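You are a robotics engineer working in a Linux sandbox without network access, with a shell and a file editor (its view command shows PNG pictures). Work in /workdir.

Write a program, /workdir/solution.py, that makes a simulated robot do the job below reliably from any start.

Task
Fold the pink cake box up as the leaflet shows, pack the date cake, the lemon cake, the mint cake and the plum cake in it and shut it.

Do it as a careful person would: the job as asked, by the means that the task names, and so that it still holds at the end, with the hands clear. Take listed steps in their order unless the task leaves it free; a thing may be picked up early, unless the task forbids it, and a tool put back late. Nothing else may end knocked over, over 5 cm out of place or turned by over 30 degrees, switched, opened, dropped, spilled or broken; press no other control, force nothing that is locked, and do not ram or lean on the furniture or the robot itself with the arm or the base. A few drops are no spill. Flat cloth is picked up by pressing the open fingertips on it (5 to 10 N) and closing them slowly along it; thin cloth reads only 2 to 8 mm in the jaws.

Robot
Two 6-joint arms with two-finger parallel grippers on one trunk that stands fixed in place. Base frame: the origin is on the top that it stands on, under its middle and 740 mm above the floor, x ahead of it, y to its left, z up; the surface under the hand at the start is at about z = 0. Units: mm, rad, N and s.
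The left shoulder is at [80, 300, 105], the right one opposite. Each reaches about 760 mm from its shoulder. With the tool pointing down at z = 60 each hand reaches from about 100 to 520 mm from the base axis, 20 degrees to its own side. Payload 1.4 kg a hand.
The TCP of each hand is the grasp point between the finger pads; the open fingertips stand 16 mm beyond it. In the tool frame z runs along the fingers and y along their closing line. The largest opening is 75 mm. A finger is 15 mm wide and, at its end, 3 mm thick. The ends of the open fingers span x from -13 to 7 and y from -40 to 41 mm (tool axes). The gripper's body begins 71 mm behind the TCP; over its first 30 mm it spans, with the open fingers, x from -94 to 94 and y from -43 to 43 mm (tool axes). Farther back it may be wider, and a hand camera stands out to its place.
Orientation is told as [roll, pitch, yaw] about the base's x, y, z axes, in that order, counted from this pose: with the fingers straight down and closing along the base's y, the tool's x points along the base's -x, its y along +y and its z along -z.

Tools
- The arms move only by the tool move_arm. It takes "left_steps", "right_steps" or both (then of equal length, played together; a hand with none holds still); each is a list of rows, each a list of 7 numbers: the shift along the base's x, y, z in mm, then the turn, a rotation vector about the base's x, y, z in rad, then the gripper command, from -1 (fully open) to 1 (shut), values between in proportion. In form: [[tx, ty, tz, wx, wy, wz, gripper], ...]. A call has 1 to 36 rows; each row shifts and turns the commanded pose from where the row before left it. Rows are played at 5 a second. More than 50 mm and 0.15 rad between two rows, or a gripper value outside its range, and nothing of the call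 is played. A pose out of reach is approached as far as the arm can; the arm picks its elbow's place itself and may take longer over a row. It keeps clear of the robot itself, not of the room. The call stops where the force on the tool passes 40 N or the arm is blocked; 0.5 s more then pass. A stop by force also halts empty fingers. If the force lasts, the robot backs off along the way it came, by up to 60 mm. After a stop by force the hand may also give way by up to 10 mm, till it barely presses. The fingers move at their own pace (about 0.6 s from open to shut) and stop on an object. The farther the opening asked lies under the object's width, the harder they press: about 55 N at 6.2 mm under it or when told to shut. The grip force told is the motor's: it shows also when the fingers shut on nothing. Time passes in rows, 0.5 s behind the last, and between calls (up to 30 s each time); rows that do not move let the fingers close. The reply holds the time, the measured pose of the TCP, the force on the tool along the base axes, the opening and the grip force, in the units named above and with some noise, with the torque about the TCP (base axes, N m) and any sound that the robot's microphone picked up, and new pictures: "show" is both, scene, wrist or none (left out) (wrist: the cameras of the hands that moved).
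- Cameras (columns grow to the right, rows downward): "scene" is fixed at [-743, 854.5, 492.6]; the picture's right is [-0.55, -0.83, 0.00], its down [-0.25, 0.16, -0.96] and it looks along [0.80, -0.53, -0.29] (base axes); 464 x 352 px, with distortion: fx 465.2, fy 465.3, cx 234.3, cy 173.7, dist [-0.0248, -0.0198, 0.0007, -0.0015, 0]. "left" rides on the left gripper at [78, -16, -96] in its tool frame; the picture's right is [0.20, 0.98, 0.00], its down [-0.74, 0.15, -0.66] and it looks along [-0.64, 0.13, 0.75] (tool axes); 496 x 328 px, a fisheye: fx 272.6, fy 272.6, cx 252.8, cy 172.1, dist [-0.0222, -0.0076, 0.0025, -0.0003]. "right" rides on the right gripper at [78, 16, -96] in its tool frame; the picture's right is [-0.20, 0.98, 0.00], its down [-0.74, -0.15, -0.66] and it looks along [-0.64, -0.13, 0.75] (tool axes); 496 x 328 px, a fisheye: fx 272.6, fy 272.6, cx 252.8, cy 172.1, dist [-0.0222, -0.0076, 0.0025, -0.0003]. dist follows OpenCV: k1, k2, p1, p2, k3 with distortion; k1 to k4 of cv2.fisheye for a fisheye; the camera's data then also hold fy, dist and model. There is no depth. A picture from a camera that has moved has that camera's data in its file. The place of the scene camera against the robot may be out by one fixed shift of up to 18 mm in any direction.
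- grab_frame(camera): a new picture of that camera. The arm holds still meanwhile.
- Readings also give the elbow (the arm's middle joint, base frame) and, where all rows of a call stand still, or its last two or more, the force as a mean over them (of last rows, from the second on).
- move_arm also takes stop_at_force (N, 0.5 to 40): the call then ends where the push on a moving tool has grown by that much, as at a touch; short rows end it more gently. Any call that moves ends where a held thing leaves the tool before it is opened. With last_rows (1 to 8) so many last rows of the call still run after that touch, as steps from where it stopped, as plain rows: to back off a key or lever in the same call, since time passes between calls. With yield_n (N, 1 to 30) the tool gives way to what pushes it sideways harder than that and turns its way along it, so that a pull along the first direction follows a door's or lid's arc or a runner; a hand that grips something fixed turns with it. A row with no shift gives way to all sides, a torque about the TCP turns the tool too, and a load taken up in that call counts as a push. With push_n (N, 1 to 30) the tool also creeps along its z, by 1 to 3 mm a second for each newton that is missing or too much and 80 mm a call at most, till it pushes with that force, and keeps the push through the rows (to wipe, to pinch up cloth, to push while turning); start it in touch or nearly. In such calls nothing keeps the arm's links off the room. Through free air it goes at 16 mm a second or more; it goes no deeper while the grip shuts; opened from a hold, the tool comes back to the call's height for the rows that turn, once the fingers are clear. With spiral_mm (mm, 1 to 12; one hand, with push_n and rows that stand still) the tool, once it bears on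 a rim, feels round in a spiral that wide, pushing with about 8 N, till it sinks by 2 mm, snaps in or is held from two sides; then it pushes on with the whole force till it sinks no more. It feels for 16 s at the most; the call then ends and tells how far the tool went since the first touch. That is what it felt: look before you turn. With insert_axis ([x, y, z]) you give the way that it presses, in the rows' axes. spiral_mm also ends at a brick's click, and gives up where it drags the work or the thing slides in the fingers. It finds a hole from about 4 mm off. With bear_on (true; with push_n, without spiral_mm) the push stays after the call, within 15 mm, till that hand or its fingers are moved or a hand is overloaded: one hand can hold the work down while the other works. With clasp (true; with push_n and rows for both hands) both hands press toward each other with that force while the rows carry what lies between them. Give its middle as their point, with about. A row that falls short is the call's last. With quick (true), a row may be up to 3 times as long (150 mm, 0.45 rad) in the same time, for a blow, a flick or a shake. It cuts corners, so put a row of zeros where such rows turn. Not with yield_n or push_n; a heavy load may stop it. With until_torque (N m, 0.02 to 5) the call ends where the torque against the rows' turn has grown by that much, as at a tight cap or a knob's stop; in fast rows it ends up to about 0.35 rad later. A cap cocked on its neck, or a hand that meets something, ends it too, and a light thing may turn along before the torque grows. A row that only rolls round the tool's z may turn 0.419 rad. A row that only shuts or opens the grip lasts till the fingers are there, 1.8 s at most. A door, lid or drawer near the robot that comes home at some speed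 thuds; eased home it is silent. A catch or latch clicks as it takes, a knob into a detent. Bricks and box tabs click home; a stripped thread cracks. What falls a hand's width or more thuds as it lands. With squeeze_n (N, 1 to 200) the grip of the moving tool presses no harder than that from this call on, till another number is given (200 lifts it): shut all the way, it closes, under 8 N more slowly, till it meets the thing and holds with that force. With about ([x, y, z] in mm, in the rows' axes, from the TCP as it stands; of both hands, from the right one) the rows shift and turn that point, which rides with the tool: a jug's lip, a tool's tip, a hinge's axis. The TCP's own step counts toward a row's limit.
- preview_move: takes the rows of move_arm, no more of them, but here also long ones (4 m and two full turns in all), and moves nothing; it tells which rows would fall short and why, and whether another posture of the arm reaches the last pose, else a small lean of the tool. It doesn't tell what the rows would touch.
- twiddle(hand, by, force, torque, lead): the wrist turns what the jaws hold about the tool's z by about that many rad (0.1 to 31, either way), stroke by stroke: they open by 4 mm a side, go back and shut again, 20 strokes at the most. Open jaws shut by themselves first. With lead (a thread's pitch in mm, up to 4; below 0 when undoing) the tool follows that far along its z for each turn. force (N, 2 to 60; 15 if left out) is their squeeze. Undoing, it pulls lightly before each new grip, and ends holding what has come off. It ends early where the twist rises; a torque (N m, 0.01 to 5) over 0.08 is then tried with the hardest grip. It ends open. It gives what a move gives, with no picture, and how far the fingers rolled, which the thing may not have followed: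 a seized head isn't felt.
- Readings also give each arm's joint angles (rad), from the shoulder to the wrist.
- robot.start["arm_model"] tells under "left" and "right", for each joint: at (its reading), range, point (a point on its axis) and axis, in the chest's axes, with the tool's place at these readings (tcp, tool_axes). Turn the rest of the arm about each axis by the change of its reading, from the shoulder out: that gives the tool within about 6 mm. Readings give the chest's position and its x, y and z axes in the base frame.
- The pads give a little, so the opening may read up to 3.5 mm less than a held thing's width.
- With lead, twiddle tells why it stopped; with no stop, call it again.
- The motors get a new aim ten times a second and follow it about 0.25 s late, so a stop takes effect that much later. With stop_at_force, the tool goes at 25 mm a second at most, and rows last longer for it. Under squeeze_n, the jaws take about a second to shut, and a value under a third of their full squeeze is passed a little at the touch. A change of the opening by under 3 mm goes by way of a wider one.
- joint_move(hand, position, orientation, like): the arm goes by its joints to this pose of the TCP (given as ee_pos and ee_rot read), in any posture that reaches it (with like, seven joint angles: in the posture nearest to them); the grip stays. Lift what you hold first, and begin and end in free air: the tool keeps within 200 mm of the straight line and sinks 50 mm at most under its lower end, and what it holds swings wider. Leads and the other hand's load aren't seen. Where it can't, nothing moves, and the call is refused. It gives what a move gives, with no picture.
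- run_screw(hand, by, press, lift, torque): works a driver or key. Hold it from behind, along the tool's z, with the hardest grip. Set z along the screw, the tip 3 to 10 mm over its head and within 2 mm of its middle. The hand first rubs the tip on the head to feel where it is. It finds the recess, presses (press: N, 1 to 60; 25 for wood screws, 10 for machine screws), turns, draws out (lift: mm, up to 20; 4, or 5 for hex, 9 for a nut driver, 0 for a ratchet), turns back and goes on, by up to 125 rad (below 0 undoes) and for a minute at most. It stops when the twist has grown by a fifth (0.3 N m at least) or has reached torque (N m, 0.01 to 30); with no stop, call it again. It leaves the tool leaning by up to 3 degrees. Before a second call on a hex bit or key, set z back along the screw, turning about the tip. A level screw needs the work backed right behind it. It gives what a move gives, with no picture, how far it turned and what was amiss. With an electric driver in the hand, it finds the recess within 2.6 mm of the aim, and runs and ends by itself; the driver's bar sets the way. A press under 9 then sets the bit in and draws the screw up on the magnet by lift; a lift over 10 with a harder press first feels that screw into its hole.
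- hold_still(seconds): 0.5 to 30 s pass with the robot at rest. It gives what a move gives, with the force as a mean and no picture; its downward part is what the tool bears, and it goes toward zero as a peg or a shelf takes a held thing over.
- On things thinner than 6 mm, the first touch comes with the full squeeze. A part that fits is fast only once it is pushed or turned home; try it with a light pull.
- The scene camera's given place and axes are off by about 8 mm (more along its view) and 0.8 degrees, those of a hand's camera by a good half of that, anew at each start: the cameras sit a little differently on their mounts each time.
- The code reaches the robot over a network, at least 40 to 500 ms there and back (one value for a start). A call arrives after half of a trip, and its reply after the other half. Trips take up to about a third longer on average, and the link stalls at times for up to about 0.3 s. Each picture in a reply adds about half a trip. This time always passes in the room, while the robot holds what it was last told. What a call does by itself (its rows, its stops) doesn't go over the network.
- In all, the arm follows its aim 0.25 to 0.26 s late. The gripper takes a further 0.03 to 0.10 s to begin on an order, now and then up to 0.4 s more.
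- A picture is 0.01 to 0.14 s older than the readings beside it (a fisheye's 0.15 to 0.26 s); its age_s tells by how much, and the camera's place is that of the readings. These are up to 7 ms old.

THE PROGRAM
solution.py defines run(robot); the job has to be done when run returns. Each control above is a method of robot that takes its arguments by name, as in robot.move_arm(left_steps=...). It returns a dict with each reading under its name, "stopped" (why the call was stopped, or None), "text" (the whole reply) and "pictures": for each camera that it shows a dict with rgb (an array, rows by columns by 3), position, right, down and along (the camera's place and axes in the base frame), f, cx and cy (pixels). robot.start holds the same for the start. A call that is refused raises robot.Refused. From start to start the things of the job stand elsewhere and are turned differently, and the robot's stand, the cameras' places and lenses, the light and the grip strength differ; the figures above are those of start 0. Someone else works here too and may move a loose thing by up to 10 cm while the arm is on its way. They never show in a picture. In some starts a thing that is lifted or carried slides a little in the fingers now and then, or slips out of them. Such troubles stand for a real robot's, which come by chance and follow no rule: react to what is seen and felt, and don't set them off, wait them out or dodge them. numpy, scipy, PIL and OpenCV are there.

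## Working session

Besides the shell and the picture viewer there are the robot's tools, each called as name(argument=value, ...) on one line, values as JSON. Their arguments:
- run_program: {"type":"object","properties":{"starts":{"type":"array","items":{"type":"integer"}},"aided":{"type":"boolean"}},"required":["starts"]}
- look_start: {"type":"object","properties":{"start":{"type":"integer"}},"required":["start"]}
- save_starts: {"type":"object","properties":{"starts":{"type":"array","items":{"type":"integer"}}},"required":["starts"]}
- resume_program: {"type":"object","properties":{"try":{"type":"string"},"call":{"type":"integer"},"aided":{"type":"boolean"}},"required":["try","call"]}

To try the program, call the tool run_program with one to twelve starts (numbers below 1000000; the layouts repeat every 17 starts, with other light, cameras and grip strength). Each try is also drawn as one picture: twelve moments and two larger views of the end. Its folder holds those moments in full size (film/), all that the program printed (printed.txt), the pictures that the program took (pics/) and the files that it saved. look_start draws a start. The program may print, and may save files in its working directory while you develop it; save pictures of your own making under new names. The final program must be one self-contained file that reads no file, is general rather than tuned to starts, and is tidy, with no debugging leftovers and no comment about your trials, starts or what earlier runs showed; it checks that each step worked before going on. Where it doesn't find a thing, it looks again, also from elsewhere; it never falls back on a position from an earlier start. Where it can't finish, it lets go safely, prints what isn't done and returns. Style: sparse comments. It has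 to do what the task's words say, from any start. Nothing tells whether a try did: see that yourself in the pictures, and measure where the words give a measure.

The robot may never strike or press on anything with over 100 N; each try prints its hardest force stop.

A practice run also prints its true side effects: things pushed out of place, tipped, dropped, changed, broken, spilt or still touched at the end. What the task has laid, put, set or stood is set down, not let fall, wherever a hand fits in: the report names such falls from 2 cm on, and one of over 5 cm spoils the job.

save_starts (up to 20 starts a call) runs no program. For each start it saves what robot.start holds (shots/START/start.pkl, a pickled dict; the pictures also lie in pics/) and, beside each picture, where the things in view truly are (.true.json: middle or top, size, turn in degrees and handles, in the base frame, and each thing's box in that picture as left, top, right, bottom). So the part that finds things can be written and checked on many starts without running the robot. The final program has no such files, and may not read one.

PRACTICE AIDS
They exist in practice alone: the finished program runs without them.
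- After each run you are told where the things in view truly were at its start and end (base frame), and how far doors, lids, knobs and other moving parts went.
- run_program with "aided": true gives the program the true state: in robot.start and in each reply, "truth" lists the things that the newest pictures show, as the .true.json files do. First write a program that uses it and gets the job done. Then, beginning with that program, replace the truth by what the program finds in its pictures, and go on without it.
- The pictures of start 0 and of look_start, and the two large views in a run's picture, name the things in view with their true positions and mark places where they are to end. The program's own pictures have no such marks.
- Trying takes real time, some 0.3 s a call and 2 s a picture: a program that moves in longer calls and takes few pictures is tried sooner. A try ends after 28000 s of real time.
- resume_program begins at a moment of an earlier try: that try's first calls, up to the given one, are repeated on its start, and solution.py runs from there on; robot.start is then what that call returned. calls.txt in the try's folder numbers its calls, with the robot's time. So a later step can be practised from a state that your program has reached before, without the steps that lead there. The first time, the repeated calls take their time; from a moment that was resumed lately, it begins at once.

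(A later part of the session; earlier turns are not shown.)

```bash
cd /workdir && cat src/hands.py src/room.py src/survey.py
```

```text
class Hands:
    """Both arms at the table: getting about, holding the box down and sliding it to where a task can be done."""

    def __init__(self, robot):
        self.robot, self.rng, self.belief = robot, np.random.default_rng(0), Belief()
        self.arms = {side: Arm(robot, side, self.belief) for side in SIGN}
        for side, arm in self.arms.items():
            arm.other = self.arms[OTHER[side]]
        self.room = self.holding = None
        self.setbacks = 0

    @property
    def B(self):
        return self.belief.box(self.belief.x)[0]

    @property
    def angles(self):
        return self.belief.box(self.belief.x)[1]

    def sight(self, arm, q, view=None):
        balls = np.vstack([np.c_[spheres(arm.other.side, arm.other.q, arm.other.opening), RADII], STAND_BALLS])
        balls[:, :3] = apply(inv(forward(arm.side, q + self.belief.offsets(arm.side))[0] @ arm.seat), balls[:, :3])
        return Sight(view or arm.view, arm.side, q, arm.seat, arm.opening, balls)

    def snap(self, arm):
        time.sleep(0.5)
        arm.view = View(self.robot.grab_frame(camera=arm.side)['pictures'][arm.side])
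        return self.sight(arm, arm.bent(arm.view.T @ inv(arm.mount)))

    def outlooks(self, arm, target, heights=(65, 190)):
        """Free postures in which the hand's camera sees the target past the fingers, the nearest first."""
        spots = self.rng.uniform((-280, -280, heights[0]), (280, 280, heights[1]), (150, 40, 3)) + target * (1, 1, 0)
        T = np.concatenate([pointing(arm.side, p, *self.rng.uniform((-20, -30, -105), (45, 30, 105))) for p in spots])
        q, reach = inverse(arm.side, T)
        C = T @ arm.seat
        u, v = arm.view.pixels(dot(np.swapaxes(C[:, :3, :3], 1, 2), (target - C[:, :3, 3])[:, None])).T
        q = q[(reach > 0.1) & (np.abs(u / arm.view.w - 0.5) < 0.3) & (np.abs(v / arm.view.h - 0.25) < 0.13)]
        q = q[self.clearance(arm.side, q, arm.opening) > 25]
        return q[np.argsort(norm((q - arm.q) * JOINT_SWEEP))]

    def look_at(self, arm, target):
        """Brings a camera over a point, with no panel in between."""
        q = self.outlooks(arm, target)[:150]
        if not len(q):
            raise Trouble(f'the {arm.side} hand finds no place to look from')
        rays = (forward(arm.side, q)[0] @ arm.seat)[:, :3, 3] - target
        line = apply(inv(self.B), target + np.linspace(0.1, 1, 25)[:, None, None] * rays)
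        hidden = from_panels(line, self.angles, raised_panels(self.angles)).min(0) < 12
        cost = 500 * hidden + 2 * norm(rays[:, :2]) + norm(rays) + norm((q - arm.q) * JOINT_SWEEP) / 3
        self.travel(arm, q[cost.argmin()], WIDE)

    def see(self, arm, *names):
        """Looks until the box's place and the named creases are known; returns whether the hand had to move for it."""
        for attempt in range(6):
            sight = self.snap(arm)
            if self.belief.update(sight) < FOUND:
                self.belief.stir(min(6 * 2.5 ** attempt, 40), creases=3 * attempt)
                if attempt:
                    places = seeds(self.B[:3, 3], 140, 20, heading(self.B) / DEG + np.arange(-36, 37, 12))
                    self.belief.suspect(locate('box', [sight], self.belief, places, (15, 15, 0, 0.1))[0])
            elif self.belief.haze(sight, names) < 1 + attempt / 3:
                self.belief.suspects.clear()
                return attempt > 0
            name = max(names, key=self.belief.doubt, default='base')
            postures = self.outlooks(arm, apply(self.B @ panel_frames(self.angles)[name], vec(*np.mean(PANELS[name][3], 0), 0)))[:30]
            if len(postures):
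                cost = [self.belief.promise(self.sight(arm, q - self.belief.offsets(arm.side)), names) for q in postures]
                self.travel(arm, postures[np.argmin(cost + norm((postures - arm.q) * JOINT_SWEEP) / 1500)], arm.at['opening'])
        raise Trouble('the box is not seen plainly')

    def gaps(self, side, q, opening, avoid=None):
        P, other = spheres(side, q, opening), self.arms[OTHER[side]]
        P[..., :FINGERS, 2] -= 10 * self.arms[side].laden
        avoid = spheres(other.side, other.q, other.opening)[None] if avoid is None else avoid
        box = (from_panels(apply(inv(self.B), P), self.angles, raised_panels(self.angles)) - RADII).min(-1)
        tucked = norm((P[..., :-10, :] - FOOT[side])[..., :2]).min(-1) - 20
        return np.stack([*self.room.gaps(P), np.minimum(box + 5, 99), tucked, *(between_arms(P, a) for a in avoid)], -1)

    def clearance(self, side, q, opening, avoid=None):
        return self.gaps(side, q, opening, avoid).min(-1)

    def travel(self, arm, goal, opening):
        def gaps(q):
            return np.concatenate([self.gaps(arm.side, q, max(opening, arm.opening)), *(norm((q - bar) * JOINT_SWEEP)[..., None] / 6 for bar in barred)], -1)

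        barred = []
        for attempt in range(5):
            route, lack = find_route(gaps, arm.q, goal, self.rng)
            try:
                if lack < 6 + 3 * attempt:
                    return arm.swing(route[1:], opening)
            except Barred:
                arm.regain()
                if norm((goal - arm.q) * JOINT_SWEEP) < 30:
                    return
                barred.append(arm.q)
                with suppress(Barred):
                    arm.swing([route[from_segment(arm.q, route[:-1], route[1:]).argmin()]], opening)
        raise Trouble(f'the {arm.side} arm finds no free route')

    def approach(self, arm, way):
        w = way.points[0]
        q = inverse(arm.side, tool_pose(w))[0]
        if norm((q - arm.q) * JOINT_SWEEP) > 20:
            self.travel(arm, q, 0 if w['shut'] else w['opening'])

    def park(self, arm, avoid=None):
        spots = [FOOT[arm.side] + (r * np.cos(az), r * np.sin(az), z) for az in np.arange(-2.2, 2.3, 0.2) for r in (170, 240, 330) for z in (-15, 30)]
        q, reach = inverse(arm.side, np.concatenate([pointing(arm.side, np.array(spots), 10, 0, roll) for roll in (0, 80, -80)]))
        q = q[reach > 0.05]
        worth = 20 * np.minimum(self.clearance(arm.side, q, arm.opening, avoid), 45) - norm((q - arm.q) * JOINT_SWEEP)
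        self.travel(arm, q[worth.argmax()], arm.at['opening'])

    def clear_for(self, side, way):
        """Takes the other arm out of the way."""
        arm = self.arms[OTHER[side]]
        q = np.vstack([inverse(side, way.keys().poses())[0], self.arms[side].q])
        avoid = spheres(side, np.vstack([q, (q[0] + q[-1]) / 2]), WIDE)
        if min(between_arms(spheres(arm.side, arm.q, arm.opening), a) for a in avoid) < 40:
            self.park(arm, avoid)

    def retreat(self, arm, opening, height=63):
        """Takes the load off a hand and draws it up, slanting away from whatever is near."""
        tip, start = arm.tip(arm.at['finger']), Way(points=[arm.at])
        slants = [vec(0, 0, 0)] + [r * arc(a)[0][[1, 2, 0]] for r in (20, 45) for a in range(0, 360, 45)]
        ways = [start[:].to(force=0.7 * arm.at['force'] * Z).to().to(opening=opening, shut=False).to(tip + slant + max(height - tip[2], 10) * Z, speed=30)[1:] for slant in slants]
        q, reach = inverse(arm.side, np.array([way.poses()[-1] for way in ways]))
        worth = np.minimum(np.minimum(self.clearance(arm.side, q, opening), 200 * reach), 25) - norm(np.array(slants)) / 5
        for k in np.argsort(-worth)[:4]:
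            try:
                return arm.follow(ways[k])
            except Trouble:
                ways = [way[-1:] for way in ways]

    def insist(self, arm, way, **options):
        """Follows a way to its end, although card that yields in the jaws counts as lost and stops both arms."""
        press = Way(points=[arm.other.at])
        for _ in range(8):
            try:
                return arm.follow(way, **options)
            except Slip:
                way = arm.rest
                if self.holding:
                    arm.other.follow(press)

    def let_go(self):
        if self.holding:
            arm, self.holding = self.holding, None
            self.retreat(arm, 0)

    def hold(self, arm, T, press):
        tip = apply(T, TIP)
        way = Way(T[:3, :3]).to(tip + 60 * Z).to(tip + 8 * Z).to(tip, -2 * Z).to(force=press * Z).to(force=self.B[:3, :3] @ press)
        self.clear_for(arm.side, way)
        self.approach(arm, way)
        self.holding = arm
        try:
            arm.follow(way)
        except Barred:
            if arm.force[2] > 0.8 * press[2]:
                raise

    def arrange(self, task):
        """A plan for the task; the box is first slid to another place if it cannot be done where it lies."""
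        self.let_go()
        for way in task.ways:
            way.cost += self.rng.uniform(0, 2 * min(self.setbacks, 4))
        for attempt in range(5):
            plan = plan_at(self.room, self.B, task)
            if plan.score >= 9 - 3 * attempt:
                return plan
            better = plan_elsewhere(self.room, self.B, task, self.rng, self.angles)
            if better.score > plan.score + 3:
                move = plan_slide(self.room, self.B, better.B, self.angles)
                arm = self.arms[move.side]
                self.clear_for(arm.side, move.way)
                self.approach(arm, move.way)
                arm.follow(move.way)
                self.belief.stir(9, move.B, 2)
                self.see(arm)
            elif plan.way:
                return plan
        raise Stuck('no place was found where both hands reach the box')

    def begin(self, task):
        """Brings both hands into place for a task; returns the working arm and the style of its way."""
        for _ in range(4):
            plan = self.arrange(task)
            arm, way = self.arms[plan.side], plan.way.placed(self.B)
            if plan.hold is None:
                self.clear_for(plan.side, way)
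            else:
                self.hold(arm.other, plan.hold, task.press)
            self.approach(arm, way)
            self.belief.stir(3)
            if self.see(arm):
                self.approach(arm, plan.way.placed(self.B))
            if norm(apply(self.B, task.points) - apply(plan.B, task.points)).max() < 18:
                return arm, plan.way.style
        raise Trouble('the box does not stay in place')


# Spheres that cover the hand (x, y, z, radius in the tool's frame; last column: which finger it rides on)
HAND_SPHERES = np.array(
    [(x, f * y, z, r, f) for f in (1, -1) for x, y, z, r in (
        (0, 2, 11, 5), (-7, 3, -1, 11), (-4, 6, -20, 11), (-28, 5, -22, 12), (-4, 9, -44, 14), (-54, 10, -51, 19))]
    + [(x, y, -80, 26, 0) for x in (-12, -72) for y in (-22, 22)]
    + [(-44, 0, -125, 38, 0), (20, 0, -108, 12, 0), (48, 0, -102, 14, 0)], float)
ARM_RADII = vec(34, 34, 36, 49, 42, 32, 32, 42, 42, 43)
RADII = np.r_[HAND_SPHERES[:, 3], 19, ARM_RADII]
WARY_RADII = RADII + np.r_[np.zeros(len(RADII) - 10), 6, 6, 8, 12, 26, 15, 8, 4, 0, 0]
FINGERS = 12


def hand_spheres(T, opening, sign=0):
    local = np.vstack([HAND_SPHERES, (78, -16 * sign, -96, 0, 0)])
    local = local[:, :3] + Y * local[:, 4:] * np.asarray(opening, float)[..., None, None] / 2
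    return local @ np.swapaxes(T[..., :3, :3], -1, -2) + T[..., None, :3, 3]


def spheres(side, q, opening):
    """Middles of the spheres that cover an arm; the first FINGERS of them are the fingers."""
    T, points, axes = forward(side, q)
    _, shoulder, elbow, wrist, hand, _ = np.moveaxis(points, -2, 0)
    fore = (wrist - elbow) / np.hypot(FORE, FORE_RISE)
    knee = elbow + 60 * fore + 45 * np.cross(fore, axes[..., 1, :])
    links = ([shoulder + s * (elbow - shoulder) for s in (0.3, 0.52, 0.74, 1)] + [knee + s * (wrist - knee) for s in (0, 0.35, 0.65, 1)]
             + [hand, hand + 68 * SIGN[side] * axes[..., 4, :]])
    return np.concatenate([hand_spheres(T, opening, SIGN[side]), np.stack(links, -2)], -2)


def from_segment(p, a, b):
    s = np.clip(dot(p - a, b - a) / dot(b - a, b - a), 0, 1)
    return norm(p - a - s[..., None] * (b - a))


def from_block(p, low, high):
    d = np.maximum(low - p, p - high)
    return norm(np.maximum(d, 0)) + np.minimum(d.max(-1), 0)


def from_stand(p):
    """Distance from the mast and the arms' feet."""
    parts = [from_segment(p, vec(0, 0, 0), vec(0, 0, 45)) - 46, from_segment(p, vec(0, 0, 60), vec(-230, 0, 700)) - 26]
    return np.min(parts + [from_segment(p, foot * (1, 1, 0), foot) - 46 for foot in FOOT.values()], 0)


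STAND_BALLS = np.vstack([np.linspace((0, 0, 0, 46), (0, 0, 40, 40), 3), np.linspace((0, 0, 60, 26), (-115, 0, 380, 26), 10)]
                        + [np.linspace((*foot[:2], 0, 55), (*foot, 50), 3) for foot in FOOT.values()])


def from_body(p):
    """Distance from the zone round the stand that the robot keeps its hands out of."""
    p = np.stack([p[..., 0], np.abs(p[..., 1]), p[..., 2]], -1)
    return np.min([from_segment(p, vec(0, 0, 0), vec(0, 0, 45)) - 54, from_segment(p, vec(0, 0, 60), vec(-230, 0, 700)) - 36,
                   from_segment(p, vec(60, 300, 0), vec(60, 300, 100)) - 71, from_block(p, vec(-140, 195, 0), vec(94, 405, 43)) - 8], 0)


LEAFLET = vec(210, 96.5, 265)
RIDGE = 48.0


def from_leaflet(p, T):
    x, y, z = np.moveaxis(apply(inv(T), p), -1, 0)
    section, ridge = np.stack([y, z], -1), vec(RIDGE, LEAFLET[2] + 15)
    d = np.minimum(*(from_segment(section, vec(s * LEAFLET[1], 0), ridge) for s in (1, -1)))
    d = np.where(z < np.interp(y, [-LEAFLET[1], RIDGE, LEAFLET[1]], [0, ridge[1], 0]), -d, d)
    d = np.stack([d, np.abs(x) - LEAFLET[0]], -1)
    return norm(np.maximum(d, 0)) + np.minimum(d.max(-1), 0)


def from_panels(p, angles, names):
    """Distance of points in the box's frame from the named panels."""
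    frames = panel_frames(angles)
    d = np.full(p.shape[:-1], np.inf)
    for name in names:
        outline = np.array(PANELS[name][3])
        d = np.minimum(d, from_block(apply(inv(frames[name]), p), vec(*outline.min(0), 0), vec(*outline.max(0), CARD)))
    return d


def between_arms(a, b):
    return (norm(a[..., :, None, :] - b[..., None, :, :]) - WARY_RADII[:, None] - WARY_RADII).min((-1, -2))


BOARD, CAKE = vec(85, 85, 9), vec(26, 26, 22)
CORNERS = np.array([(1, 1, 0), (-1, 1, 0), (-1, -1, 0), (1, -1, 0)], float)


def from_cakes(p, cakes):
    return np.min([from_block(apply(inv(C), p), -CAKE, CAKE) for C in cakes], 0, initial=np.inf)


class Room:
    """What stands on the table. The table itself is taken to reach only as far as things stand on it."""

    def __init__(self, things, belief, hands):
        self.leaflet, self.board, self.cakes = things['leaflet'], things['board'], {name: things[name] for name in FLAVOURS}
        self.belief, blank = belief, belief.box(belief.x)[0]
        feet = [foot + 55 * CORNERS for foot in (*FOOT.values(), 0 * X)]
        ground = np.vstack([apply(self.leaflet, CORNERS * LEAFLET), apply(self.board, CORNERS * BOARD), apply(blank, CORNERS * 130), *feet])
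        self.table, self.air = (ConvexHull(p[:, :2]).equations for p in (ground, np.vstack([ground, apply(blank, CORNERS * 230), apply(self.board, CORNERS * 125), hands])))

    @staticmethod
    def beyond(p, edges):
        return (p[..., :2] @ edges[:, :2].T + edges[:, 2]).max(-1)

    def from_board(self, p):
        return from_block(apply(inv(self.board), p), -BOARD, BOARD)

    def from_goods(self, p):
        d = np.full(p.shape[:-1], 50.0)
        low = p[..., 2] < 100
        d[low] = np.minimum(self.from_board(p[low]), from_cakes(p[low], self.cakes.values()))
        return np.maximum(d, p[..., 2] - BOARD[2] - CAKE[2])

    def gaps(self, P, busy=False):
        """Clearances of an arm's spheres from each kind of thing, the board and its cakes last; busy fingers may touch the table."""
        parts = ((lambda p: from_leaflet(p, self.leaflet) - 10, slice(None)), (lambda p: 55 - self.beyond(p, self.air), slice(None)),
                 (from_body, slice(-10)), (from_stand, slice(-7, None)), (lambda p: p[..., 2], slice(FINGERS * busy, None)), (self.from_goods, slice(-10)))
        return [(distance(P[..., part, :]) - RADII[part]).min(-1) for distance, part in parts]

    def for_box(self, B, points):
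        """Least clearance of the box; flat card slides under the stand and may overhang a little."""
        p = apply(B, points)
        d = np.minimum(np.minimum(from_leaflet(p, self.leaflet) - 4, self.from_goods(p) - 8), 70 - self.beyond(p, self.table))
        return np.minimum(d, np.where(points[:, 2] > 5, from_stand(p), np.inf)).min(-1)


LOOKOUT = vec(0, 0, 0.97, 1.5, np.pi / 2, 0)
# turn of the arm toward the other one, roll of the hand
LOOKS = [((0, 1.75), (0, 0), (0.87, 0), (0.87, -1.75), (0.25, -1.75)), ((0.55, -0.9), (0.45, 0), (0.6, 1.75), (0.25, 0.9))]


def find_blank(sights, belief):
    def fit(B):
        trial = Belief()
        trial.stir(0, B)
        return np.mean([trial.update(sights[k]) for k in np.argsort(-shares)[:2]]), B

    B, shares = locate('box', sights, belief, seeds(200 * X, 560, 40, range(0, 360, 12)), (20, 20, 0, 0.1))
    share, B = max(fit(B), fit(B @ flat(-151.5, 0, np.pi)), key=lambda pair: pair[0])
    if share < 0.7:
        raise Trouble('the box was not found')
    belief.stir(0, B)
    counts = np.array([len(belief.slopes(sight, belief.x)[1]) for sight in sights])
    for k in np.argsort(-counts)[:sum(counts > 40)]:
        belief.update(sights[k])


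def find_things(sights, belief, things=None):
    things = dict(things or {name: locate(name, sights, belief, seeds(300 * X, 750, step, turns), (15, 15, 0, 0.1))[0]
                             for name, step, turns in (('leaflet', 30, range(0, 360, 10)), ('board', 20, range(0, 90, 15)))})
    for name in 'leaflet', 'board':
        places = seeds(things[name][:3, 3], 260, 10, heading(things[name]) / DEG + vec(-4, 0, 4))
        things[name], shares = locate(name, sights, belief, places, (8, 8, 0, 0.04))
        if shares.sum() < 0.4:
            raise Trouble(f'the {name} was not found')
    for name in FLAVOURS:
        things[name] = locate(name, sights, belief, seeds(apply(things['board'], BOARD * Z), 100, 10, (0, 45)), (6, 6, 0, 0.3))[0]
    return things


class Survey(Hands):
    def survey(self):
        """Looks round from above all that stands on the table, then at the box from near, which also tells each arm's errors."""
        hands = np.vstack([arm.tip() + 40 * CORNERS for arm in self.arms.values()])
        lookouts, sights = {arm: np.r_[arm.q[0], LOOKOUT[1:]] for arm in self.arms.values()}, []
        for arm, q in lookouts.items():
            arm.swing([q], WIDE)
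        for looks in LOOKS:
            for arm, q in lookouts.items():
                shots = []
                for turn, roll in looks:
                    arm.swing([q + (turn, 0, 0, 0, 0, roll)], WIDE)
                    shots.append(self.snap(arm))
                arm.seat = camera_seat([shot.view for shot in shots], arm.mount)
                sights += [self.sight(arm, shot.q, shot.view) for shot in shots]
            try:
                find_blank(sights, self.belief)
                things = find_things(sights, self.belief)
                break
            except Trouble:
                if looks is LOOKS[-1]:
                    raise
        self.room = Room(things, self.belief, hands)
        for arm in self.arms.values():
            for x in 60, -150:
                with suppress(Trouble):
                    self.look_at(arm, apply(self.B, x * X))
                    sights.append(self.snap(arm))
                    self.belief.update(sights[-1])
        self.room = Room(find_things(sights, self.belief, things), self.belief, hands)
```

```bash
cd /workdir && cat src/ways.py src/arms.py
```

```text
SPRING, TORQUE = 2.6, 190.0
# name: width, middle along the crease, push on its edge (N)
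FLAPS = {'side+': (48, 0, 14.5), 'side-': (48, 0, 14.5), 'front': (99, 0, 10), 'wing+': (38.5, -14, 14.5), 'wing-': (38.5, 14, 14.5), 'tuck': (40, 0, 14.5)}


def lean(t, flip, pitch=0):
    """In a crease's frame: the jaws close across the crease, the fingers point inward by t and toward the camera's side by pitch."""
    return rot(-t * DEG * X) @ rot(np.pi * flip * Z) @ rot(pitch * DEG * Y) @ DOWN


def arc(a):
    return vec(0, np.cos(a * DEG), np.sin(a * DEG)), vec(0, -np.sin(a * DEG), np.cos(a * DEG))


def corner_drop(pitch):
    return 5.4 * abs(np.sin(pitch * DEG))


def half_tip(R, direction):
    return np.abs(direction @ R) @ (5.4, 2, 0)


EDGE_TURNS = [(lean(t, flip, pitch), cost + (t != -7) * 2) for t, flip in product((-7, -2, -13), (0, 1))
              for pitch, cost in ((0, 0), (-15, 0), (-30, 2), (12, 1), (25, 5))]


def nudge_way(w, R, push):
    """The shut fingers come down on the table beside a flat panel; then their overhanging flank presses on its edge."""
    low = half_tip(R, Z) * Z
    down = Way(R).to((0, w + 15, 70)).to((0, w + 15, 20)).to((w + 14) * Y + low, -2 * Z, speed=6)
    return down, down[-1:].to(w * Y + low, (0, -3, -2), speed=8).to((w + 3) * Y + low, (0, -push / 2, -2)).to(force=(0, -push, -2))[1:]


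def pry_way(w, R, push):
    """Friction takes the edge up with the rising fingers until the push on it makes the crease give."""
    foot = vec(0, w + 3, half_tip(R, Z))
    if w > 60:
        way = Way(R).to(foot + 0.7 * w * Z, -push * Y, speed=3).to((0, 10, 0.75 * w), -3 * Y, speed=12).to(force=-3 * Y).to(force=-3 * Y)
    else:
        way = Way(R).to(foot + 0.4 * w * Z, -push * Y, speed=2.5).to(foot + 0.58 * w * Z, -push * Y, speed=1.5).to(force=-push * Y).to(force=-push * Y)
    return way.to((0, w, 0.7 * w), speed=30).to((0, w + 15, 70))


def sweep_way(w, R, start, top):
    """The shut fingers wedge under a raised panel, push it past upright and press it down, stage by stage; then they let it rise."""
    def behind(a, strain):
        out, up = arc(max(a, 85))
        p = w * arc(a)[0] - (13 + max(70 - a, 0) / 8) * out - (1.5 + half_tip(R, up)) * up + 1.5 * Z
        return np.maximum(p, (0, -w, 2 + half_tip(R, Z))), min(SPRING * strain, TORQUE) * w / 48 / (w - 13) * up

    first = behind(start, 0)[0] + 14 * Y
    stages, back = [Way(R).to(first * Y + (w + 20) * Z).to(first, speed=20), Way(R), Way(R)], Way(R)
    for way, low, high in zip(stages, (start, 100, 50 + top / 2), (100, 50 + top / 2, top)):
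        for a in np.linspace(low, high, int((high - low) / 14) + 2)[1:]:
            way.to(*behind(a, a - start), speed=10)
    for strain in 45, 30, 15, 0:
        back.to(*behind(top - 64 + strain, strain), speed=15)
    return stages, back.to((0, 24, w + 25), speed=30)


def spots_on(name, inset=16, step=24):
    corners = np.array(PANELS[name][3])
    low, high = corners.min(0) + inset, corners.max(0) - inset
    xs, ys = (np.linspace(a, b, int((b - a) / step) + 1) for a, b in zip(low, high))
    return np.array([(x, y, CARD) for x in xs for y in ys])


def flap_spots(name, asides):
    spots = np.array([(aside, -inward, CARD) for aside in asides for inward in (25, 45, 65, 85, 105)])
    return apply(crease(name, FLAPS[name][1]), spots), np.abs(spots[:, 0]) / 15


def pry_task(name, angles):
    w, middle, push = FLAPS[name]
    H = crease(name, middle)
    ways = [joined(*nudge_way(w, R, share * push), pry_way(w, R, share * push)).placed(H).offered((R, share * push), cost + 30 * (1 - share))
            for R, cost in EDGE_TURNS for share in (1, 0.85)]
    spots, costs = flap_spots(name, [0])
    return Task(clear_ways(ways, angles, carried(name)), [dict(angles, **{name: 45})], spots, push * (0.45 * H[:3, 1] - 1.3 * Z), costs)


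def sweep_task(name, angles, top):
    w, middle, _ = FLAPS[name]
    H = crease(name, middle)
    ways = []
    for t, pitch, roll in product((15, 30), (0, 20, -20), (0, 90, 180)):
        R = rot(-t * DEG * X) @ rot(pitch * DEG * Y) @ rot(roll * DEG * Z) @ DOWN
        ways.append(joined(*sweep_way(w, R, angles[name], top)[0]).placed(H).offered(R, abs(pitch) / 10 + (roll != 90) * (45 - t) / 10))
    spots, costs = flap_spots(name, range(-50, 51, 25))
    return Task(clear_ways(ways, angles, carried(name)), [dict(angles, **{name: a}) for a in (45, 90, top)], spots, 2 * H[:3, 1] - 14 * Z, costs)


def clear_ways(ways, angles, touched):
    """Those ways that keep the hand off the raised panels that it is not to touch."""
    names, kept = [name for name in raised_panels(angles) if name not in touched], []
    for way in ways:
        gap = (from_panels(hand_spheres(way.poses(), way.openings()), angles, names) - RADII[:-10]).min()
        if gap > -2:
            kept.append(way.offered(way.style, way.cost + max(8 - gap, 0)))
    return kept


def ear_way(name, flip, start, top):
    """The jaws take an ear from above and turn it, which leaves its side upright; then they lead it back and let go."""
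    def turn(way, first, last, upright=86):
        for a in np.linspace(first, last, int(abs(last - first) / 14) + 2):
            T = panel_frames({name: a, PANELS[name][0]: upright})[name] @ grip
            way.to(T[:3, 3], R=T[:3, :3], speed=10)
        return way

    (x, y), out = PANELS[name][1:3]
    grip = pose((x + 38 * out[0], np.sign(y) * 110, CARD / 2), frame(-np.sign(y) * Y, (1 - 2 * flip) * Z))
    there = turn(Way(None, 3).to(shut=True), start, top + 3)[1:]
    back = turn(there[-1:], top, max(top - 60, top / 2), 89)[1:]
    first = there.points[0]
    way = Way(first['R'], 56).to(first['p'] + 55 * Z).to(first['p'], speed=15).to(opening=3).to(shut=True).to().to().to()
    return joined(way, there), back.to(opening=30, shut=False).to().to(back.last['p'] + 55 * Z, speed=20)


EAR_BEND = {'f': 150, 'b': 160}


def ear_task(name, angles):
    now, goal = angles[name], EAR_BEND[name[0]]
    styles = [(flip, now + ahead, top) for flip, ahead, top in product((0, 1), (0, 10 + 12 * (now > 30)), (goal, 125, 100, 75, 50)) if top > 2 * now + 40 or top == goal]
    ways = [joined(*ear_way(name, *style)).offered(style, (style[2] < goal) * (9 - style[2] / 30) + (style[1] - now) / 12) for style in styles]
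    spots = np.vstack([spots_on(panel, 22, 30) for panel in ('base', 'lid', 'back', 'front', 'inner') if panel not in raised_panels(angles)])
    lever = norm(spots - vec(*PANELS[name][1], CARD))
    return Task(clear_ways(ways, angles, (name, 'side' + name[-1])), [angles, dict(angles, **{name: 140})], spots[lever > 100], -14 * Z)


def front_edge(front, bend):
    """The inner wall's edge in the front crease's frame."""
    return 1.5 * Z + 47.5 * arc(front)[0] + 7.5 * arc(front + min(bend, 95))[0] + 44 * arc(front + bend)[0]


def crimp_way(flip, pitch, front, bend, depth=24):
    """The jaws draw the inner wall upright, take it and lead it outward or inward, to break whichever crease is still stiff."""
    def held(a, tilt, pull):
        p = front_edge(a, 90 + tilt - a) - depth * arc(90 + tilt)[0] + corner_drop(pitch) * Z
        return way.to(p, -pull * arc(a)[1] - 2 * max(pull, 0) * arc(a)[0], R=lean(-tilt, flip, pitch), speed=10)

    if bend > 15:
        states, taken, leads = [(front, b) for b in range(int(bend) + 15, 76, 15)], front, ((25, 4, -3), (50, 8, -3), (70, 10, -3), (70, 10, -3), (42, 4, 0))
    else:
        states, taken, leads = [(a, 14) for a in range(int(front) + 10, 65, 15)], 76, ((62, 3, 3), (48, 6, 4), *[(34, 8, 5)] * 3, (48, -6, 0))
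    lowest = vec(0, 0, 4 + corner_drop(pitch))
    first = np.maximum(front_edge(front, bend) + 14 * Y - 18 * Z, lowest)
    way = Way(lean(0, flip, pitch), 62, 1 - 2 * flip).to(first + 50 * Z).to(first, speed=20)
    for state in states:
        way.to(np.maximum(front_edge(*state) - 20 * Z, lowest), -2 * Y, speed=12)
    held(taken, 0, -3).to(force=-2 * Y, opening=3).to(force=-2 * Y, shut=True).to().to()
    for lead in leads:
        held(*lead)
    return way.to().to(finger=0, opening=40, shut=False).to().to(way.last['p'] + 50 * Z, speed=25)


def roll_way(flip, pitch, front, bend, depth=24):
    """The inner finger leads the inner wall over and presses it down on the ears."""
    def behind(front, bend):
        out, up = arc(max(front + bend, 85))
        return np.maximum(front_edge(front, bend) - depth * out - 2 * up + 3 * Y + low, (0, -99, 6))

    low = corner_drop(pitch) * Z
    first = behind(front, bend) + 16 * Y
    way = Way(lean(15, flip, pitch), 50, 2 * flip - 1).to(first + 45 * Z).to(first, speed=20)
    for a in np.linspace(front, 86, 4)[1:]:
        way.to(behind(a, bend + 0.3 * (a - front)), -2 * Y, speed=12)
    for y, z, pull, press, opening, t in (-25, 61, -2, 2, 46, 12), (-24, 52, -1, 6, 38, 6), (-16, 50, 2, 8, 34, 4):
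        way.to(vec(0, y, z) + low, (0, pull, -press), R=lean(t, flip, pitch), opening=opening, speed=6)
    return way


def fork_way(flip, pitch, opening=38):
    """The half open jaws go down over both walls as far as the floor."""
    way = Way(lean(0, flip, pitch), opening, 2 * flip - 1).to((0, -28, 53), (0, -2, -3), speed=6).to((0, -27, 46), -12 * Z).to((0, -26, 35), -10.5 * Z)
    return way.to((0, -24, 8), -7 * Z, opening=27).to((0, -23, 6), -7 * Z)


def pinch_way(flip, pitch):
    """The jaws close the double wall; then, with a light grip, they stroke the tabs into their slots; then they press the ridge."""
    R, floor = lean(0, flip, pitch), vec(0, -4, 4 + corner_drop(pitch))
    close = Way(R, 27).to(floor + vec(0, -7, 11)).to().to(floor + 11 * Z, shut=True, opening=9, speed=4).to().to()
    stroke = close[-1:].to().to(floor, -14 * Z, speed=3).to(force=-14 * Z)
    leave = Way(R, 30).to(floor, -6 * Z).to(force=-3 * Z).to(floor + 75 * Z, speed=20)
    return close, stroke, leave


def seat_way(R, opening=0):
    top = vec(0, -5, 50)
    way = Way(R, opening).to(top + 35 * Z).to(top + 8 * Z).to(top, -4 * Z, speed=5)
    return way.to(force=-24 * Z).to(force=-24 * Z).to().to(top + 35 * Z, speed=20)


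def seat_task(angles):
    turns = [(rot(t * DEG * X) @ rot(pitch * DEG * Y) @ rot(roll * DEG * Z) @ DOWN, (abs(t) + abs(pitch)) / 6) for t, pitch, roll in product((0, 12, -12), (0, 15, -15), (90, 270))]
    return Task([seat_way(R).placed(crease('front')).offered(R, cost) for R, cost in turns], [angles])


def front_task(make, angles):
    H = crease('front')
    ways = [make(flip, pitch).placed(H).offered((flip, pitch), abs(pitch + 10) / 10)
            for flip in (0, 1) for pitch in (0, 15, 30, -15, -30)]
    spots = np.vstack([spots_on('base', 30, 22), spots_on('lid', 30, 30)])
    return Task(clear_ways(ways, angles, ('front', 'top', 'inner', 'fear+', 'fear-')), [angles, dict(angles, front=90, top=90, inner=0)],
                spots, 2 * X - 16 * Z, np.abs(spots[:, 1]) / 20 + np.clip(-spots[:, 0], 0, 90) / 15)


def wall_grip(name, along, t, flip, pitch):
    """The fingertips' pose when the jaws hold a raised wall from above."""
    return crease(name, along) @ pose((0, -4 * (name == 'front'), 25), lean(t, flip, pitch))


def tilt_way(grip, top):
    """The jaws take a wall and tilt the tray about the back wall's crease, which breaks it; then they set the tray down."""
    def turn(way, first, last):
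        for a in np.linspace(first, last, 7):
            T = turn_about(vec(-86.5, 0, 1.5), -a * DEG * Y) @ grip
            way.to(T[:3, 3], R=rot(-min(a / 4, 3) * DEG * Y) @ T[:3, :3], speed=12)
        return way

    tip = grip[:3, 3]
    there = turn(Way(grip[:3, :3], 50).to(tip + 55 * Z).to(tip, speed=12).to(opening=12).to(shut=True).to().to().to(), 0, top)
    return there, turn(there[-1:], top, 0).to().to(opening=50, shut=False).to().to(tip + 55 * Z, speed=20)


def tilt_task(angles):
    places = ('front', 0), ('side+', -35), ('side-', 35)
    styles = [(wall_grip(*place, 0, flip, pitch), top) for place, flip, pitch, top in product(places, (0, 1), (0, 20, -20), (62, 50))]
    ways = [joined(*tilt_way(*style)).offered(style, (62 - style[1]) / 3) for style in styles]
    return Task(ways, [angles])


def push_way(style, lid, first, last, force=0.0):
    """The shut fingers go along behind the lid while its angle and the back wall's together go from first to last.

    A lid that is bent already is pushed near its crease, so that its wings pass over the ears."""
    (bearing, tilts, roll), way = style, Way()
    contact = ((115, 160), (-268, -220)) if lid < 30 else ((150, 160), (-155, -220))
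    for total in np.linspace(first, last, int(abs(last - first) / 10) + 2):
        F = panel_frames({'back': min(total - lid, 90), 'lid': max(total - 90, lid)})['lid']
        R = rot(bearing * DEG * Z) @ rot(-np.interp(total, (45, 160), tilts) * DEG * Y) @ rot(roll * DEG * Z) @ DOWN
        p = apply(F, vec(np.interp(total, *contact), np.interp(total, (40, 90), (-45, -15)) * np.sin(bearing * DEG), 0))
        sunk = half_tip(R, F[:3, 2]) + 35 * max(0.1 - R[:, 2] @ F[:3, 2], 0)
        way.to(p - sunk * F[:3, 2], force * F[:3, 2], R=R, speed=15)
    return way


def reach_behind(style, angles, last):
    way = push_way(style, angles['lid'], angles['back'] + angles['lid'] - 6, last, 0.8)
    first = way.points[0]
    return joined(Way(first['R']).to(first['p'] - 60 * first['R'][:, 2]), way)


def raise_way(style, angles):
    back = push_way(style, angles['lid'], 120, 45)
    return reach_behind(style, angles, 120), back.to(back.last['p'] - 40 * back.last['R'][:, 2])


PUSHES = list(product((0, 30, -30, 55, -55, 80, -80), ((70, 45), (65, 20), (40, 15)), (0, 90, -90)))


def raise_task(angles):
    ways = [joined(*raise_way(style, angles)).offered(style, abs(style[0]) / 25) for style in PUSHES]
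    spots = spots_on('base', 30, 22)
    return Task(ways, [angles, dict(angles, back=60), dict(angles, back=90), dict(angles, back=90, lid=30)], spots[spots[:, 0] < 50], -12 * Z)


def guide_way(R, lid, tuck):
    """The fingertips push the tuck flap in above the front wall and go down with it."""
    def against(lid, angle):
        F = panel_frames({'back': 90, 'lid': lid, 'tuck': angle})['tuck']
        return apply(F, vec(-322, -15 * R[1, 2], -half_tip(R, F[:3, 2]))), (angle > tuck) * (10 + SPRING * (angle - tuck)) / 25 * F[:3, 2]

    first = against(lid, tuck)[0]
    return Way(R).to(first + 40 * X).to(first + 8 * X).to(*against(lid, 102), speed=4).to(*against(80, 102))


def shut_task(angles):
    ways = [reach_behind(style, angles, 180).to(force=-8 * Z).offered(style, abs(style[0]) / 25) for style in PUSHES]
    task = Task(ways, [angles, dict(angles, back=90)], vec(70, 0, 60)[None], -3 * X)
    turns = [rot(t * DEG * Y) @ rot(pitch * DEG * X) @ rot(roll * DEG * Z) @ DOWN
             for (t, roll), pitch in product(((18, 0), (28, 0), (30, 90), (30, -90), (42, 90), (42, -90)), (0, 25, -25, 45, -45))]
    task.holds = np.array([pose((68 + half_tip(R, X), -15 * R[1, 2], 57 + half_tip(R, Z)), R) @ pose(-TIP) for R in turns])
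    return task


TIP = vec(1.3, 0, 16)
WIDE = 75.0


class Trouble(Exception):
    """A step did not go as planned."""


class Slip(Trouble):
    """The jaws have lost what they held."""


class Barred(Trouble):
    """The robot has held an arm back from itself."""


class Stuck(Trouble):
    """There is no place for the box where the hands can do a task."""


class Way:
    """Waypoints of a fingertip (finger 1 or -1 along the tool's y, 0 for the middle), each with the force it is to exert."""

    def __init__(self, R=None, opening=0.0, finger=0, points=()):
        self.points, self.cost, self.style = list(points), 0.0, None
        self.last = self.points[-1] if self.points else dict(R=R, opening=opening, finger=finger, shut=False, speed=30.0)

    def __getitem__(self, part):
        return Way(points=self.points[part])

    def offered(self, style, cost=0.0):
        self.style, self.cost = style, cost
        return self

    def keys(self):
        """The few waypoints that stand for all of them."""
        spots = np.array([np.r_[apply(tool_pose(w), -80 * Z), w['p'], 3 * w['force']] for w in self.points])
        chosen, gaps = [0], norm(spots - spots[0])
        while gaps.max() > 28:
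            chosen.append(gaps.argmax())
            gaps = np.minimum(gaps, norm(spots - spots[chosen[-1]]))
        return Way(points=[self.points[i] for i in sorted(chosen)])

    def to(self, p=None, force=(0, 0, 0), **changes):
        self.last = dict(self.last, force=vec(*force), **changes)
        if p is not None:
            self.last['p'] = vec(*p)
        self.points.append(self.last)
        return self

    def placed(self, T, extra=0.0):
        R = T[:3, :3]
        return Way(points=[dict(w, p=apply(T, w['p']), R=R @ w['R'], force=R @ w['force'] + extra) for w in self.points])

    def poses(self):
        return np.array([tool_pose(w) for w in self.points])

    def openings(self):
        return np.array([w['opening'] for w in self.points])


def joined(*ways):
    return Way(points=[w for way in ways for w in way.points])


def tool_pose(w):
    return pose(w['p'] - w['R'] @ (TIP + Y * w['finger'] * w['opening'] / 2), w['R'])


def waypoint(T, opening, finger=0):
    return Way(T[:3, :3], opening, finger).to(apply(T, TIP + Y * finger * opening / 2)).last


def row_between(A, B):
    return np.r_[B[:3, 3] - A[:3, 3], rotvec(B[:3, :3] @ A[:3, :3].T)]


class Arm:
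    """One soft arm: keeps track of its commanded pose and leads it so that the fingertip goes where it should."""

    def __init__(self, robot, side, belief):
        self.robot, self.side, self.belief, self.reply = robot, side, belief, robot.start
        self.other, self.asked, self.view = None, self.opening, View(robot.start['pictures'][side])
        self.laden, self.clicks = False, 0
        self.seat = self.mount = inv(self.read) @ self.view.T
        self.forget()

    def forget(self):
        self.command, self.lead = self.read, np.zeros(6)
        self.at = waypoint(self.T, self.opening)

    @property
    def read(self):
        return read_pose(self.reply, self.side)

    def bent(self, read):
        """The joint angles at a pose as read, with the bending that the motors do not sense."""
        q = inverse(self.side, read)[0]
        return q + sag(self.side, q) - UNREAD_GIVE * (inverse(self.side, self.command)[0] - q)

    @property
    def q(self):
        return self.bent(self.read) + self.belief.offsets(self.side)

    @property
    def T(self):
        return forward(self.side, self.q)[0]

    @property
    def opening(self):
        return self.reply[self.side + '_opening']

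    @property
    def force(self):
        return -vec(*self.reply[self.side + '_ft_force'])

    @property
    def miss(self):
        return self.tip(self.at['finger']) - self.at['p']

    def tip(self, finger=0):
        return apply(self.T, TIP + Y * finger * self.opening / 2)

    def follow(self, way, **options):
        fine = []
        for index, w in enumerate(way.points):
            a = dict(waypoint(tool_pose(self.at), self.at['opening'], w['finger']), force=self.at['force'])
            turn = rotvec(w['R'] @ a['R'].T)
            n = int(max(norm(w['p'] - a['p']) / w['speed'], norm(turn) / 0.13, norm(w['force'] - a['force']) / 6,
                        abs(w['opening'] - a['opening']) / 20)) + 1
            s, drop = 0, max(a['p'][2] - w['p'][2], 1e-3)
            while s < 0.999:
                gentle = max(3.5, 0.5 * (a['p'][2] - s * drop - 10))
                s = min(s + 1 / n, s + gentle / drop, 1)
                fine.append(dict(w, index=index, R=rot(s * turn) @ a['R'], **{k: a[k] + s * (w[k] - a[k]) for k in ('p', 'opening', 'force')}))
            self.at = w
        q = inverse(self.side, np.array([tool_pose(w) for w in fine]))[0]
        J = jacobian(self.side, q, np.array([w['p'] for w in fine]))[..., :3]
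        load = dot(J, np.array([w['force'] for w in fine])[:, None]) / STIFFNESS
        try:
            self.play(q, load, [0 if w['shut'] else w['opening'] for w in fine], **options)
        finally:
            self.rest = way[fine[self.reached]['index']:]

    def settle(self):
        """Adds to the force until the fingertip stands where it should; returns what was added."""
        before = self.at['force']
        for _ in range(3):
            if norm(self.miss) < 2.5:
                break
            J = jacobian(self.side, self.q, self.at['p'])[:, :3]
            more = np.linalg.solve(J.T @ (J / STIFFNESS[:, None]), -self.miss)
            self.follow(Way(points=[dict(self.at, force=self.at['force'] + more * min(1, 4 / norm(more)))]))
        return self.at['force'] - before

    def swing(self, postures, opening, **options):
        """Straight in joint space through the postures."""
        q = [inverse(self.side, tool_pose(self.at))[0], *postures]
        self.at = waypoint(forward(self.side, q[-1])[0], opening)
        self.play(np.array(q[1:]), np.zeros((len(postures), 6)), [opening] * len(postures), **options)
        self.regain()

    def play(self, postures, loads, openings, **options):
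        rows, commands, ends = [], [self.command], []
        before, aim = self.q, inverse(self.side, self.command)[0]
        for q, load, opening in zip(postures, loads, openings):
            self.lead = np.clip(self.lead + (q - before) * 3, -FRICTION_LAG, FRICTION_LAG)
            goal = q - self.belief.offsets(self.side) - sag(self.side, q) + (1 + UNREAD_GIVE) * load + self.lead
            goal = np.clip(goal, Q_LO + 0.01, Q_HI - 0.01)
            goal[2] = max(goal[2], 0.36)
            if self.laden or abs(opening - self.asked) > 3.3 or opening in (0, WIDE):
                self.asked = 0 if self.laden else opening
            n = 1
            while True:
                chain = [commands[-1], *forward(self.side, np.linspace(aim, goal, n + 1)[1:])[0]]
                steps = np.array([row_between(A, B) for A, B in zip(chain, chain[1:])])
                excess = max(norm(steps[:, :3]).max() / 46, norm(steps[:, 3:]).max() / 0.147)
                if excess <= 1:
                    break
                n = max(n + 1, int(n * excess))
            rows += [[*map(float, step), float(np.clip(1 - 2 * self.asked / WIDE, -1, 1))] for step in steps]
            commands += chain[1:]
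            before, aim, self.reached = q, goal, len(ends)
            ends.append(len(rows))
        for i in range(0, len(rows), 36):
            start = self.read
            self.reply = self.robot.move_arm(**{self.side + '_steps': rows[i:i + 36]}, **options)
            refusal = re.search(r'row (\d+): (the arm would meet[^;]*); short by ([\d.]+) mm', self.reply['text'])
            self.other.reply, self.clicks = self.reply, self.clicks + self.reply['text'].count('click')
            if self.reply['stopped']:
                row = re.search(r'row (\d+)', self.reply['stopped'])
                self.reached = np.searchsorted(ends, i + int(row[1] if row else 1))
                self.forget()
                self.other.forget()
                raise (Slip if 'left the tool' in self.reply['stopped'] else Trouble)(f'the {self.side} arm was {self.reply["stopped"]}')
            if refusal:
                k, force = i + int(refusal[1]), self.at['force']
                self.forget()
                self.command = blend(commands[k], commands[k - 1], min(float(refusal[3]) / (norm(vec(*rows[k - 1][:3])) + 0.1), 1))
                self.at = dict(self.at, force=force)
                raise Barred(f'on the {self.side}, {refusal[2]}')
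            self.track(commands[i], commands[min(i + 36, len(rows))], start)

    def track(self, first, last, start):
        """The robot may have dropped a loaded command before the call; the motors' torque tells."""
        wrench = np.r_[self.force, -1000 * vec(*self.reply[self.side + '_moment'])]
        q = inverse(self.side, self.read)[0]
        felt = forward(self.side, q + jacobian(self.side, q) @ wrench / STIFFNESS)[0][:3, 3]
        dropped = pose(last[:3, 3] - first[:3, 3] + start[:3, 3], last[:3, :3] @ first[:3, :3].T @ start[:3, :3])
        self.command = dropped if norm(felt - last[:3, 3]) > 25 + norm(felt - dropped[:3, 3]) else last

    def regain(self):
        """In free air the readings tell where the command lies."""
        self.command = forward(self.side, inverse(self.side, self.read)[0] + self.lead)[0]
```

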